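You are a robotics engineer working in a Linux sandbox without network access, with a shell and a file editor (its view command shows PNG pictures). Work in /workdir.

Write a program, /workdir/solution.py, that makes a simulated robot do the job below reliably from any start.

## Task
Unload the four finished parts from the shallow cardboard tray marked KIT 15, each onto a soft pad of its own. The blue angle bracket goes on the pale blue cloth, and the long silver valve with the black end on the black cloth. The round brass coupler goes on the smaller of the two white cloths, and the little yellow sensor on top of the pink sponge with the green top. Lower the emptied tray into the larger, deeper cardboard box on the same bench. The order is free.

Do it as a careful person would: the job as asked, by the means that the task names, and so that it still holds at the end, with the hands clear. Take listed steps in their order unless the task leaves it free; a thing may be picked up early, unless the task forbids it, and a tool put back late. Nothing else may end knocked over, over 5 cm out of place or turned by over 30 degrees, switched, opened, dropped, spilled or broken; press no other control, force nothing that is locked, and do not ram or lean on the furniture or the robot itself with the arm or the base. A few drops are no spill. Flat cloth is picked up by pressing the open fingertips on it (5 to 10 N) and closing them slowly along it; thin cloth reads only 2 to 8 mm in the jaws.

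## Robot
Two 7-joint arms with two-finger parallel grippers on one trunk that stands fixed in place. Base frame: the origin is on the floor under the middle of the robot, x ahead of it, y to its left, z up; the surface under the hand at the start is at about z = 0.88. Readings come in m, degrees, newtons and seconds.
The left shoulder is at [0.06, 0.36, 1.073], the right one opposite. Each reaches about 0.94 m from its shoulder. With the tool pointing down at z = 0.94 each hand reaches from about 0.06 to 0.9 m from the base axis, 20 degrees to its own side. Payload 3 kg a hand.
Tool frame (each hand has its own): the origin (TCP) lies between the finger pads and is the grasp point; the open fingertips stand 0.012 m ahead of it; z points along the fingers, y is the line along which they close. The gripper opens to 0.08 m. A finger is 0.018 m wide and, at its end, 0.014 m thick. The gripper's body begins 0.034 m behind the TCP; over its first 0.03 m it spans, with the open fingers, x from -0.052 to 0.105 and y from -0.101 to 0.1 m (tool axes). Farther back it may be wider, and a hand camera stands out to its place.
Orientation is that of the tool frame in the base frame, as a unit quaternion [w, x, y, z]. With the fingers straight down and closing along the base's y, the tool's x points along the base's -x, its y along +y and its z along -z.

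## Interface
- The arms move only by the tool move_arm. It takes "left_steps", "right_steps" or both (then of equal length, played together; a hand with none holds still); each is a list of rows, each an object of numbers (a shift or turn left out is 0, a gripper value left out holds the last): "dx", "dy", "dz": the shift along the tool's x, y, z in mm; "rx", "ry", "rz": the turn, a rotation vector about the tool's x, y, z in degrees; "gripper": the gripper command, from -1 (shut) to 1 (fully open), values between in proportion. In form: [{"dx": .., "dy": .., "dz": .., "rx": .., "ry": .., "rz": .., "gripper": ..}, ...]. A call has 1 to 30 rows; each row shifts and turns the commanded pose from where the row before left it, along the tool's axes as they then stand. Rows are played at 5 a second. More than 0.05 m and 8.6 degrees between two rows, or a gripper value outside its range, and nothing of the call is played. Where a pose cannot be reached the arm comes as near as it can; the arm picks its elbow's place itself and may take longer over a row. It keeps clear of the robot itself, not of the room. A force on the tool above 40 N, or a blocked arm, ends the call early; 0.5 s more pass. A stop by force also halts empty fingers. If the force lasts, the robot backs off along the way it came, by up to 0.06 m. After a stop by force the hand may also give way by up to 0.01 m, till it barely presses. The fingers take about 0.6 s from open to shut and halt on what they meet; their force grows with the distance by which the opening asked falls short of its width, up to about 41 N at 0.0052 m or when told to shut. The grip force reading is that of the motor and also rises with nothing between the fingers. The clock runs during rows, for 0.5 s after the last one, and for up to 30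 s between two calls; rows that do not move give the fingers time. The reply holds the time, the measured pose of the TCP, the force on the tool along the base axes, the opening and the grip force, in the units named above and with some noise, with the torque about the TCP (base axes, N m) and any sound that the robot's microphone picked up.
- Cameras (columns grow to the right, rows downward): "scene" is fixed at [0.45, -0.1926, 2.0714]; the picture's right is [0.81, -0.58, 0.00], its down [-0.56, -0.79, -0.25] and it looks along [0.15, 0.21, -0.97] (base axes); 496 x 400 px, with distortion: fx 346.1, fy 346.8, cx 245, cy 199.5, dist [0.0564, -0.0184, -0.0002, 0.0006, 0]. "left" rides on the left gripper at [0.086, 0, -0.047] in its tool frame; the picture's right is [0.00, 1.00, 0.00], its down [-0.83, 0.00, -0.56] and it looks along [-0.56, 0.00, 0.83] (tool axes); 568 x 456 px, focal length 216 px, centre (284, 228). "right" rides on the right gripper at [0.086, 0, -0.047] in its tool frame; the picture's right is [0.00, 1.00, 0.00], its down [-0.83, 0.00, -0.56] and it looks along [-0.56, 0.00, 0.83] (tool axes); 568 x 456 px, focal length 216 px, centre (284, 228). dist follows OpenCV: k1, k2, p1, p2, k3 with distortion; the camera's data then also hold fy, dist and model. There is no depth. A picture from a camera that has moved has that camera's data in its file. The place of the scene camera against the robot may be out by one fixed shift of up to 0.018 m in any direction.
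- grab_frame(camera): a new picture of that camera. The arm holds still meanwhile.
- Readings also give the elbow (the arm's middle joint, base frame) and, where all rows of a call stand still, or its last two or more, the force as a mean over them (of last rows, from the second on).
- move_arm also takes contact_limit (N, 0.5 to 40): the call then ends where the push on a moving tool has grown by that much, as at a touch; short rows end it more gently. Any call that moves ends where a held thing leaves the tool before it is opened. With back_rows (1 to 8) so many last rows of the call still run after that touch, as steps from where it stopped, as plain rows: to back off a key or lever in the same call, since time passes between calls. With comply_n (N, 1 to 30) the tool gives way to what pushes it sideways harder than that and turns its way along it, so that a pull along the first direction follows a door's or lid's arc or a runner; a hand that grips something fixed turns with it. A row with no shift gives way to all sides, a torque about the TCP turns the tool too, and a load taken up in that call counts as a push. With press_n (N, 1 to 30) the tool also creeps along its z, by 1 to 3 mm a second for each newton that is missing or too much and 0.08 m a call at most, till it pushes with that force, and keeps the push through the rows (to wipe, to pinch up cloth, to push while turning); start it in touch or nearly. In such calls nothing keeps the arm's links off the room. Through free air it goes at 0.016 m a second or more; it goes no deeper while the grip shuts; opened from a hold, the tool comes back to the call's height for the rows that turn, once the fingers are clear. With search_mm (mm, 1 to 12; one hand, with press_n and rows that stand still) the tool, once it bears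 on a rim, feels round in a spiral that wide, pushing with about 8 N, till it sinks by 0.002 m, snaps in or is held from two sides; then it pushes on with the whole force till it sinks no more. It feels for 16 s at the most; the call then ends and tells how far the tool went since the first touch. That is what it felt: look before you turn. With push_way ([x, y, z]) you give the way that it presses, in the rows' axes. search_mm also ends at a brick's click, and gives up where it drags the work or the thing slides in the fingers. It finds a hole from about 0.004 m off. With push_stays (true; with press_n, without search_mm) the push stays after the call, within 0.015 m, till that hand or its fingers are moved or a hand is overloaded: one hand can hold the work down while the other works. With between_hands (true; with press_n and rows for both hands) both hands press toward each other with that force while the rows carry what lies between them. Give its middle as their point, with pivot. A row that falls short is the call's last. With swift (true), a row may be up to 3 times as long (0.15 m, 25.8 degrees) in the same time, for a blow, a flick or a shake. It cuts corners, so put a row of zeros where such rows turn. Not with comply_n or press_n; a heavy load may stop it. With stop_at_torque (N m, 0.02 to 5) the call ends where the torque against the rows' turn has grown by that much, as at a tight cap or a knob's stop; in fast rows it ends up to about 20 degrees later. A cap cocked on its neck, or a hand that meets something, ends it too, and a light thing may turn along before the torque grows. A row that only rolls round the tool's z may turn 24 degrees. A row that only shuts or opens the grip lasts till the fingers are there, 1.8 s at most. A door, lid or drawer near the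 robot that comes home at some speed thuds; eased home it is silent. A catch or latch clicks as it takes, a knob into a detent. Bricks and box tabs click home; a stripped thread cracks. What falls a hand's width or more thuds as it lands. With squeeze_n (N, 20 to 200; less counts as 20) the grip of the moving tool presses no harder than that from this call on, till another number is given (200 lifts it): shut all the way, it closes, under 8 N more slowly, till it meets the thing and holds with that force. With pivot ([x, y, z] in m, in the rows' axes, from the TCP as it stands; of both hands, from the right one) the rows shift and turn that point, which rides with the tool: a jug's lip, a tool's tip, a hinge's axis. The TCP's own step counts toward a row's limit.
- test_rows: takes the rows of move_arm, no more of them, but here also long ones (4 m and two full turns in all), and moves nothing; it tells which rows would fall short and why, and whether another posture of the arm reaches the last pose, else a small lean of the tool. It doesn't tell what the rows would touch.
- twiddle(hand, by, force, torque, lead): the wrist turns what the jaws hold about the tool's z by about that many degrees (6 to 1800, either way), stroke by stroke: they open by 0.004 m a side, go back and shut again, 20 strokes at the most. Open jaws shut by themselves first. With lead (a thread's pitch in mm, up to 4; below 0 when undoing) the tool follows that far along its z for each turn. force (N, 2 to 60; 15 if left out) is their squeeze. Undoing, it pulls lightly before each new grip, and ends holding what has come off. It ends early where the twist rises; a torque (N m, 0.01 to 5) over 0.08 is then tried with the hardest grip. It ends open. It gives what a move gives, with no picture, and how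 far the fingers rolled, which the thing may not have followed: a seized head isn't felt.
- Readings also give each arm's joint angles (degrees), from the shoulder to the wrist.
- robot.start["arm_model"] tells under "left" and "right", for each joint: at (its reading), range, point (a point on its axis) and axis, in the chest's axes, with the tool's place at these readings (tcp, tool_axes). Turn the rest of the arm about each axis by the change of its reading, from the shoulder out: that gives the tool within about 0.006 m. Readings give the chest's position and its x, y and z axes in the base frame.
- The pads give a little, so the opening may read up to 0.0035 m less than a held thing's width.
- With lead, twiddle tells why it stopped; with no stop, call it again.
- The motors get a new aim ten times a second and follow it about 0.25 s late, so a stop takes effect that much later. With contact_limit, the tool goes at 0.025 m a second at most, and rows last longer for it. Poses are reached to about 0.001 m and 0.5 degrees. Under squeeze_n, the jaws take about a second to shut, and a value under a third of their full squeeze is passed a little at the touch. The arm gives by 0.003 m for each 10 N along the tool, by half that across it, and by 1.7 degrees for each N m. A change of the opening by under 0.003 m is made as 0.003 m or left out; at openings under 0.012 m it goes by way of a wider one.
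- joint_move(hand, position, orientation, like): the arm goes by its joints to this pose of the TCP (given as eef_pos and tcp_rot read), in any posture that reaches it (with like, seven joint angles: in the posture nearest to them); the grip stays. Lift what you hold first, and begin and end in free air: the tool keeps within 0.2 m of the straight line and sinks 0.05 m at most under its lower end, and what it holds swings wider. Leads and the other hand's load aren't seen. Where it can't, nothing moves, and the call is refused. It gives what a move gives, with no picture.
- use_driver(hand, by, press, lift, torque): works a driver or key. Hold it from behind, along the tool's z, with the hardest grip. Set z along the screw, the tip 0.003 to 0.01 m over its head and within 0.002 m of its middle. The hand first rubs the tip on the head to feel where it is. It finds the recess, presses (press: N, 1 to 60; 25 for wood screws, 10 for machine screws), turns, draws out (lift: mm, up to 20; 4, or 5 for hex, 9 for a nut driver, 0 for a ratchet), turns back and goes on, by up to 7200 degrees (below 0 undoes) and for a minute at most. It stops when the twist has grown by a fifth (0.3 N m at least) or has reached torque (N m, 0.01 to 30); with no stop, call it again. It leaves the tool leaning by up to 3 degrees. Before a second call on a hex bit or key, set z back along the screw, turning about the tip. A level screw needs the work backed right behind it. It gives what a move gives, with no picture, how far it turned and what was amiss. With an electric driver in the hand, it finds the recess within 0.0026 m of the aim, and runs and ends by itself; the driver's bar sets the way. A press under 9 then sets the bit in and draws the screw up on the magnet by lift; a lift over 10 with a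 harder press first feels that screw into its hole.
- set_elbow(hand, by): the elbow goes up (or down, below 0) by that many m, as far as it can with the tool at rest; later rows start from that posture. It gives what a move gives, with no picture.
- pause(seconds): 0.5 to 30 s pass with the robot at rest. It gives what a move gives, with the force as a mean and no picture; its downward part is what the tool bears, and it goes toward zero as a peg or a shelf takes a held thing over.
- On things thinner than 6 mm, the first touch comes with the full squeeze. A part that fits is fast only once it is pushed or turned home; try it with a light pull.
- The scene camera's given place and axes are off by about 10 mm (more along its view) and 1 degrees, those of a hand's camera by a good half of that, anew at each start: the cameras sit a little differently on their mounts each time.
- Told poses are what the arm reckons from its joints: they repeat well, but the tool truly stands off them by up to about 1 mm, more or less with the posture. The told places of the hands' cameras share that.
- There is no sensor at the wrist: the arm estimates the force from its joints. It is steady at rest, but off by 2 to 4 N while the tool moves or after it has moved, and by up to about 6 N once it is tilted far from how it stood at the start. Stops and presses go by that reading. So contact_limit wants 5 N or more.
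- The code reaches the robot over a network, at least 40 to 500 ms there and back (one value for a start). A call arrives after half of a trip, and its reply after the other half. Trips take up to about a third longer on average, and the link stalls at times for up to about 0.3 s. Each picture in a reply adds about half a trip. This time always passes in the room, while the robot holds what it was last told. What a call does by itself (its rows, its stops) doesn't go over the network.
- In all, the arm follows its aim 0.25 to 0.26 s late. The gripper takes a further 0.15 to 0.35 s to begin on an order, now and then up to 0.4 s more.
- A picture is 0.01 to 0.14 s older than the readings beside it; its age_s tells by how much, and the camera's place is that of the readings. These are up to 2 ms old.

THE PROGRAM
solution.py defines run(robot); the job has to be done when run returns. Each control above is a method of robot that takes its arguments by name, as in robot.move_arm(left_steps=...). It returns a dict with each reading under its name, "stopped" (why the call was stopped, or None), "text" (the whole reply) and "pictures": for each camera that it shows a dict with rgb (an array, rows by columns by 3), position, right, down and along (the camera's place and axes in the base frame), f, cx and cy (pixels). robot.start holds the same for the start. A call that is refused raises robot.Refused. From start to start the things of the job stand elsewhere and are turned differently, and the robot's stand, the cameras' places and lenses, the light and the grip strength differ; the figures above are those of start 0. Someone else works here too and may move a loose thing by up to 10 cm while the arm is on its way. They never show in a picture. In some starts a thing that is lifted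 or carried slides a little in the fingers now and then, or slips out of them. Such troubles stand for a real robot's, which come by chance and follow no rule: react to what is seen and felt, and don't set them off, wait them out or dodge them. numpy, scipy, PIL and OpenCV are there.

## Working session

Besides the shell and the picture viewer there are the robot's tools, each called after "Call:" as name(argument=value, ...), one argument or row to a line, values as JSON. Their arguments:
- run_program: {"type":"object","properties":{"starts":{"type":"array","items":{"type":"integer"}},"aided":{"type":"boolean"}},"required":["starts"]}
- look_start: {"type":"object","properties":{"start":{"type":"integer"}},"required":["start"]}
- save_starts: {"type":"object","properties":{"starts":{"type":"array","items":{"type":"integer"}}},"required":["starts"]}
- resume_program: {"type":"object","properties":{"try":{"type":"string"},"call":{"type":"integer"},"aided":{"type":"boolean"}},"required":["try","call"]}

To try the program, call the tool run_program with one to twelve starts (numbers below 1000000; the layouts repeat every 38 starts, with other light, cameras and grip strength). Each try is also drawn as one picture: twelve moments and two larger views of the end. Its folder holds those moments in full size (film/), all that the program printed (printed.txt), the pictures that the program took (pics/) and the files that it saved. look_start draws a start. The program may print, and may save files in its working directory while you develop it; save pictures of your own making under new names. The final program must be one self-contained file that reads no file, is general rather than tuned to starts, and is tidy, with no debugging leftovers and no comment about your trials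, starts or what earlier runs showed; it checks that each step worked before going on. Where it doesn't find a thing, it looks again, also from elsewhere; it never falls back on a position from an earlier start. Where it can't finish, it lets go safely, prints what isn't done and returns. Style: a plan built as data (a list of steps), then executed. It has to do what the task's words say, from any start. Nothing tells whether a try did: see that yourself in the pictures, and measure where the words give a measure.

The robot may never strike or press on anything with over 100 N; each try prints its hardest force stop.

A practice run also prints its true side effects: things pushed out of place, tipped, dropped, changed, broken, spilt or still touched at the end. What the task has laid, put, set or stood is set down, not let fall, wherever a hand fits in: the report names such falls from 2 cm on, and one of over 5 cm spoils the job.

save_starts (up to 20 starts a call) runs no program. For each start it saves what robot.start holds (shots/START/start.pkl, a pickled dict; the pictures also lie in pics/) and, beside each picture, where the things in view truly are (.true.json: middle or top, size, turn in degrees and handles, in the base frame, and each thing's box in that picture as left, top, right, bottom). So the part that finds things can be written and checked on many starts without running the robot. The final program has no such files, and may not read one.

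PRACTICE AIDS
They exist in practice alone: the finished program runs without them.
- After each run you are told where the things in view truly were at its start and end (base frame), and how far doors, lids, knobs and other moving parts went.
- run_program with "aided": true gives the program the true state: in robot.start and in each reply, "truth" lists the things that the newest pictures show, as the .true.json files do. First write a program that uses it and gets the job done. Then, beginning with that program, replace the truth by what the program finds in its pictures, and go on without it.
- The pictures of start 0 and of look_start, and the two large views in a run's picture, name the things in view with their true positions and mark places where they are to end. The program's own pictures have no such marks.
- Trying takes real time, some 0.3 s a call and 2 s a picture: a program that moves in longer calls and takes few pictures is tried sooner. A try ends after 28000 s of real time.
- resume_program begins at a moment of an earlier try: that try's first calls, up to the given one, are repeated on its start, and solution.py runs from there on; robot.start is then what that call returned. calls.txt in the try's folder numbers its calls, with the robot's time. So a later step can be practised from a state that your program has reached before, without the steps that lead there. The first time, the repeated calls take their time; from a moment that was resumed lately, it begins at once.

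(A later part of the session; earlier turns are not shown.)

```bash
cd /workdir; cat dev/lib.py dev/util.py dev/t7.py dev/t2.py dev/t3.py; ls runs
```

```text
import glob
exec(compile(''.join(open(f).read() for f in sorted(glob.glob('/workdir/dev/p[0-9].py'))),'/workdir/tmp/all.py','exec'))
open('/workdir/tmp/all.py','w').write(''.join(open(f).read() for f in sorted(glob.glob('/workdir/dev/p[0-9].py'))))
np.set_printoptions(suppress=True,linewidth=200,precision=3)
import pickle,json,numpy as np,cv2
from scipy.spatial.transform import Rotation as Rot
def load(s): return pickle.load(open(f'/workdir/shots/{s}/start.pkl','rb'))
def truth(s):
    T={}
    for c in ['scene','left','right']:
        for t in json.load(open(f'/workdir/shots/{s}/pics/000_{c}.true.json'))['things']:
            T[(t['name'],tuple(t['centre']))]=t
    return list(T.values())
def q2R(q): return Rot.from_quat([q[1],q[2],q[3],q[0]]).as_matrix()
def crop(rgb,x0,y0,x1,y1,k=5,gain=1.0,grid=10):
    im=np.clip(rgb[y0:y1,x0:x1,::-1].astype(float)*gain,0,255).astype(np.uint8)
    im=cv2.resize(im,None,fx=k,fy=k,interpolation=cv2.INTER_CUBIC)
    if grid:
      for x in range((x0//grid+1)*grid,x1,grid):
        X=int((x-x0+.5)*k); cv2.line(im,(X,0),(X,6),(0,255,255),1)
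        if x%(2*grid)==0: cv2.putText(im,str(x),(X-12,18),0,0.4,(0,255,255),1)
      for y in range((y0//grid+1)*grid,y1,grid):
        Y=int((y-y0+.5)*k); cv2.line(im,(0,Y),(6,Y),(0,255,255),1); cv2.putText(im,str(y),(8,Y+4),0,0.4,(0,255,255),1)
    return im
from scipy.optimize import least_squares
def camR(p): return np.stack([p['right'],p['down'],p['along']],1)
def proj(p,P,e=np.zeros(6)):
    R=camR(p); c=np.array(p['position'])+R@e[:3]; R=R@Rot.from_rotvec(e[3:]).as_matrix()
    q=(np.asarray(P,float)-c)@R; x=q[...,:2]/q[...,2:]
    if 'dist' in p:
        k1,k2,p1,p2,k3=p['dist']; r2=(x**2).sum(-1,keepdims=True); a,b=x[...,:1],x[...,1:]
        x=x*(1+k1*r2+k2*r2**2+k3*r2**3)+np.concatenate([2*p1*a*b+p2*(r2+2*a*a),p1*(r2+2*b*b)+2*p2*a*b],-1)
    return x*[p['f'],p.get('fy',p['f'])]+[p['cx'],p['cy']]
def corners(t):
    if 'size' in t:
        g=np.array([[a,b,c] for a in(-.5,.5) for b in(-.5,.5) for c in(-.5,.5)])*t['size']
        P=g@Rot.from_euler('z',t['yaw'],degrees=True).as_matrix().T+t['centre']
        P[:,2]=np.where(g[:,2]<0,*t['foot_top_z']); return P
    return np.array(t['corners'])
def truecam(p,things):
    H,W=p['rgb'].shape[:2]
    ts=[t for t in things if t['name'] in('test square','kit box','shipping box','angle bracket','solenoid valve','proximity sensor','air coupler') and 'box' in t]
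    def res(e):
        r=[]
        for t in ts:
            u=proj(p,corners(t),e); b=np.array(t['box'],float)
            m=np.r_[u.min(0),u.max(0)]; ok=(b>1)&(b<[W-1,H-1,W-1,H-1])
            w=1 if t['name'] in('test square','kit box','shipping box') else 0.3
            r+=list(w*(m-b)[ok])
        return np.r_[r,e[:3]/0.03,e[3:]/0.03]
    s=least_squares(res,np.zeros(6),loss='soft_l1',f_scale=0.5,x_scale=0.01)
    return s.x,s.fun[:-6]
from scipy.ndimage import map_coordinates
def edgecam(p,things,e0=np.zeros(6),ranges=(14,9,6,4,3,2)):
    H,W=p['rgb'].shape[:2]
    A=[];B=[];K=[]
    for t in things:
        if t['name']=='test square': C=np.array(t['corners'])+[0,0,.0005]; k=0
        elif t['name'] in('kit box','shipping box'):
            c=corners(t); C=c[[1,3,7,5]]; k=1
        else: continue
        ctr=C.mean(0)
        for i in range(4):
            a,b=C[i],C[(i+1)%4]; n=(a+b)/2-ctr; n/=np.linalg.norm(n)
            low=k==1 and n@(np.array(p['position'])-a)>0
            if low and n@(np.array(p['position'])-a)<0.03: continue
            for s in np.linspace(.08,.92,12):
                x=a+s*(b-a)
                if low: x[2]=0.88
                A.append(x);B.append(x+n*0.002);K.append((b-a)*0.01)
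    A,B,K=map(np.array,(A,B,K))
    im=cv2.GaussianBlur(np.log(p['rgb'].astype(np.float32)+12),(0,0),0.8)
    F=np.dstack([im.mean(2)*0.7,(im[...,0]-im[...,2])*1.5])
    e=e0.copy()
    for L in ranges:
        u=proj(p,A,e); t=proj(p,A+K,e)-u; t/=np.linalg.norm(t,axis=1)[:,None]; n=np.c_[t[:,1],-t[:,0]]
        ok=((A-p['position'])@p['along']>0.05)&(u[:,0]>3)&(u[:,0]<W-4)&(u[:,1]>3)&(u[:,1]<(H-4 if 'dist' in p else 285))
        s=np.arange(-L-1,L+1.01,.25); S=u[:,None]+s[None,:,None]*n[:,None]
        v=np.stack([sum(map_coordinates(F[...,c],[S[...,1]+o*t[:,None,1],S[...,0]+o*t[:,None,0]],order=1,mode='nearest') for o in(-2,0,2))/3 for c in range(2)],-1)
        g=np.linalg.norm(v[:,8:]-v[:,:-8],axis=-1); j=g.argmax(1); d=s[4:-4][j]; ok&=(g.max(1)>0.06)&(abs(d)<L)
        tg=u+d[:,None]*n
        f=lambda e:np.r_[((proj(p,A[ok],e)-tg[ok])*n[ok]).sum(1),e[:3]/0.008,e[3:]/0.008]
        r=least_squares(f,e,loss='cauchy',f_scale=max(.5,L/5),x_scale=0.01); e=r.x
    return e,r.fun[:-6]
def box(x0,x1,y0,y1,z0,z1): return np.array([[x,y,z] for z in(z0,z1) for x,y in((x0,y0),(x1,y0),(x1,y1),(x0,y1))],float)
def prism(cx,cy,r,z0,z1,n=12): 
    a=np.arange(n)*2*np.pi/n; return np.array([[cx+r*np.cos(t),cy+r*np.sin(t),z] for z in(z0,z1) for t in a])
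def wire(im,p,P,e,o=(0,0),k=1,col=(0,255,0)):
    n=len(P)//2
    for i in range(n):
        for a,b in((i,(i+1)%n),(n+i,n+(i+1)%n))+(((i,i+n),) if n<7 else ()):
            X=P[a]+np.linspace(0,1,25)[:,None]*(P[b]-P[a]); X=X[(X-p['position'])@p['along']>0.03]
            if len(X)>1: cv2.polylines(im,[(((proj(p,X,e)-o+.5)*k-.5)*16).clip(-1e6,1e6).astype(np.int32)],False,col,1,cv2.LINE_AA,4)
def place(P,c,yaw): return P@Rot.from_euler('z',yaw,degrees=True).as_matrix().T+c

NAMES={'angle bracket':'bracket','solenoid valve':'valve','air coupler':'coupler','proximity sensor':'sensor','kit box':'tray','shipping box':'box','scouring sponge':'sponge','shop rag':'small white cloth'}
def T4(R,p):
    T=np.eye(4); T[:3,:3]=R; T[:3,3]=p; return T
def Rz(a): return Rot.from_euler('z',a,degrees=True).as_matrix()
def true_things(ts):
    out={}; sq=[]
    for t in ts:
        n=NAMES.get(t['name'])
        if n and 'yaw' in t: out[n]=T4(Rz(t['yaw']),[*t['centre'][:2],t['foot_top_z'][0]])
        elif 'corners' in t and (n or t['name']=='test square'):
            c=np.array(t['corners']); e=[c[1]-c[0]+c[2]-c[3],c[2]-c[1]+c[3]-c[0]]; d=max(e,key=lambda v:np.hypot(*v[:2]))
            T=T4(Rz(np.degrees(np.arctan2(d[1],d[0]))),[*t['centre'][:2],0.88])
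            if n: out[n]=T
            else: sq.append(T)
    mix=None
    for t in ts:
        if t['name']=='mixer hood':
            p=np.array(t['pivot']); back=p[0]<t['centre'][0]; mix=T4(Rz(180*back),[p[0]+(0.12 if back else -0.12),p[1],0.88])
    if mix is None and sq:
        return out
    if mix is not None:
        out['mixer']=mix
        for T in sq:
            y=(np.linalg.inv(mix)@T)[1,3]; out[['blue cloth','black cloth','large white cloth'][int(np.argmin(abs(np.array([.44,.71,.98])-y)))]]=T
    return out
def runlog(path): return pickle.load(open(path+'/log.pkl','rb'))
def log_truth(L):
    T={}
    for _,_,r in L[::-1]:
        for t in r.get('truth',[]): T[(t['name'],tuple(np.round(t['centre'],1)) if t['name']=='test square' else 0)]=t
    return true_things(list(T.values()))
import sys; sys.path.insert(0,'/workdir/dev')
from t3 import *
class R:
    class Refused(Exception): pass
def layout(s):
    T=U.true_things(U.truth(s))
    if s==7: T['sponge']=frame(turn(Z,.7),(0.339,0.242,.88))
    if 'mixer' not in T:
        p=T['small white cloth'][:3,3]; T['mixer']=frame(turn(Z,np.pi),(p[0]-.283,p[1]+.182,.88))
    for n,y,a in(('blue cloth',.44,-.03),('black cloth',.71,-.09),('large white cloth',.98,.04),('small white cloth',.182,.05)):
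        T.setdefault(n,T['mixer']@frame(turn(Z,a),(-.283 if 'small' in n else -.24,y,0)))
    for n,(x,y) in dict(bracket=(-.059,.037),coupler=(.051,.034),sensor=(-.054,-.038),valve=(.056,-.041)).items():
        T.setdefault(n,T['tray']@frame(position=(x,y,.004)))
    return T
def desc(st):
    p=st.pose; return '%s c%.1f lean%3.0f yaw%4.0f q3=%3.0f'%(st.arm.side[0],st.cost,np.degrees(np.arccos(min(1,-p[2,2]))),np.degrees(np.arctan2(-p[0,1],p[1,1])),np.degrees(st.above[2]))
def simulate(s,T=None):
    r=R(); r.start=U.load(s); job=Job(r); job.bench.things=T or layout(s); vias=[]
    def swing(arm):
        def f(q): arm.joints=q; arm.pose=arm.tool_at(q); vias.append(q)
        return f
    for a in job.arms: a.swing=swing(a)
    print('start',s,'tray',job.bench.things['tray'][:2,3],'mixer',job.bench.things['mixer'][:2,3])
    for step in PLAN:
      for k in range(3):
        t=time.process_time()
        try:
            cost,grip,hold=job.best_transfer(*step)
            if cost>AWKWARD and k==0:
                cargo=job.bench.cargo(); c,g,h,end=min((best_pull(a,job.bench.things,cargo) for a in job.arms),key=lambda p:p[0])
                if g:
                    sh=end[:3,3]-g.pose[:3,3]; print('   pull for',step.thing,'cost %.1f'%cost,desc(g),sh[:2])
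                    for n in('tray',*cargo): job.bench.things[n]=frame(position=sh)@job.bench.things[n]
                    continue
            if not grip: print('   ',step.thing,'NO PLAN'); break
            arm=grip.arm; vias.clear(); job.approach(grip); n1=len(vias); arm.opening=hold.width; arm.hold=hold; vias.clear()
            st=set_down(arm,job.room(arm),hold,job.landings(hold,step.goal))
            if not st: print('   ',step.thing,'NO SETDOWN with other arm'); arm.hold=None; break
            job.travel(arm,st.above); p=st.pose@hold.inside; job.bench.things[step.thing]=job.bench.settled(step.thing,p); arm.hold=None; arm.opening=hold.opening
            print('   %-8s %.1f | %s | %s | off %2.0f tilt %.0f vias %d %d zmax %.2f cpu %.1f'%(step.thing,cost,desc(grip),desc(st),1000*np.linalg.norm((job.bench.middle(step.thing)-job.bench.middle(step.goal))[:2]),np.degrees(np.arccos(min(1,p[2,2]))),n1,len(vias),max(arm.tool_at(q)[2,3] for q in vias),time.process_time()-t),'' if job.bench.holds(step) else 'NOT HOLDING')
        except Trouble as e:
            print('   ',step.thing,'TROUBLE',e)
            for a in job.arms: a.hold=None
        break
    print('    park',[job.parking[a].pose[:2,3] for a in job.arms if a in job.parking])
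if __name__=='__main__':
    for s in map(int,sys.argv[1:]): simulate(s)
import sys; sys.path.insert(0,'/workdir/dev')
import util as U, pickle,time,glob
from lib import *
def views_of(L,upto=None):
    cams={h:Camera() for h in('left','right')}; V=[]; op={}
    for n,k,r in L[:upto]:
        for h in cams:
            op[h]=r.get(h+'_opening',op.get(h))
            if h in (r.get('pictures') or {}): V.append(View(r['pictures'][h],cams[h],op[h]))
    return cams,V
def err(name,pose,T):
    if name not in T: return 'no truth'
    d=np.linalg.inv(T[name])@pose; per=SHAPES[name].period if name!='coupler' else 1e-3
    return '%5.1f %5.1f mm %5.1f deg'%(*(1000*(pose-T[name])[:2,3]),(np.degrees(heading(d))+per/2)%per-per/2)
if __name__=='__main__':
  for s in map(int,sys.argv[1:]):
    L=U.runlog(f'/workdir/runs/005_start{s}'); T=U.log_truth(L); cams,V=views_of(L); t=time.process_time()
    for c in cams.values():
        vs=[v for v in V if v.camera is c]; c.balance(vs); align_on_pads(c,vs)
    calibrate(list(cams.values()),V,{},None)
    print('start',s,'cpu',time.process_time()-t)
    things={}
    blocks=lambda name:[(p,b) for n,p in things.items() if n!=name and 'cloth' not in n for b in SHAPES[n].blocks]
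    for name in('mixer','box','tray','blue cloth','black cloth','large white cloth','small white cloth','sponge'):
        t=time.process_time(); sh=SHAPES[name]
        G=guesses(V,sh,UPRIGHT,(0.15,1.1,-0.85,0.85),BENCH,3); t1=time.process_time()-t
        S=sorted([fit(V,sh,g,blocks(name),(14,9,5,3)) for g in G],key=lambda s:-s.match)
        print(' ',name.ljust(18),' | '.join('%s m%.2f s%.2f'%(err(name,x.pose,T),x.match,x.seen) for x in S),'cpu %.1f %.1f'%(t1,time.process_time()-t))
        if S: things[name]=S[0].pose
import sys; sys.path.insert(0,'/workdir/dev')
from t2 import *
def draw(im,v,P,col=(0,255,0)):
    n=len(P)//2; c=v.pose()
    for i in range(n):
        for a,b in((i,(i+1)%n),(n+i,n+(i+1)%n))+(((i,i+n),) if n<7 else ()):
            Xs=P[a]+np.linspace(0,1,25)[:,None]*(P[b]-P[a]); Xs=Xs[(Xs-c[:3,3])@c[:3,2]>0.03]
            if len(Xs)>1: cv2.polylines(im,[(v.project(Xs)*16).clip(-1e6,1e6).astype(np.int32)],False,col,1,cv2.LINE_AA,4)
def pics_of(L): return [r['pictures'][h]['rgb'] for n,k,r in L for h in('left','right') if h in (r.get('pictures') or {})]
def calibrated(s,run='005'):
    L=U.runlog(f'/workdir/runs/{run}_start{s}'); T=U.log_truth(L); cams,V=views_of(L)
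    for c in cams.values():
        vs=[v for v in V if v.camera is c]; c.balance(vs); align_on_pads(c,vs)
    th={n:p for n,p in T.items() if n in('box','tray','blue cloth','black cloth','large white cloth')}
    blocks=lambda name:[(p,b) for n,p in T.items() if n!=name and 'cloth' not in n for b in SHAPES[n].blocks]
    calibrate(list(cams.values()),V,{},None); calibrate(list(cams.values()),V,th,blocks)
    return L,T,cams,V,th
if __name__=='__main__':
    ims=[]
    for s,ks in((0,(1,3)),(1,(0,2)),(3,(2,)),(11,(3,))):
        L,T,cams,V,th=calibrated(s); P=pics_of(L); print([err(n,p,T) for n,p in th.items()])
        for k in ks:
            a=np.clip(P[k][...,::-1]*1.4,0,255).astype(np.uint8); b=cv2.cvtColor((V[k].likeness('olive')*255).astype(np.uint8),cv2.COLOR_GRAY2BGR)
            for im in(a,b):
                for so in SHAPES['mixer'].solids: draw(im,V[k],apply(T['mixer'],so.corners))
            ims.append(np.vstack([a,b]))
    cv2.imwrite('/workdir/tmp/a.png',np.vstack([np.hstack(ims[i:i+3]) for i in range(0,6,3)]))
003_start0
004_start0
005_start0
005_start1
005_start10
005_start11
005_start2
005_start3
005_start4
005_start5
005_start6
005_start7
005_start8
005_start9
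006_start0
```

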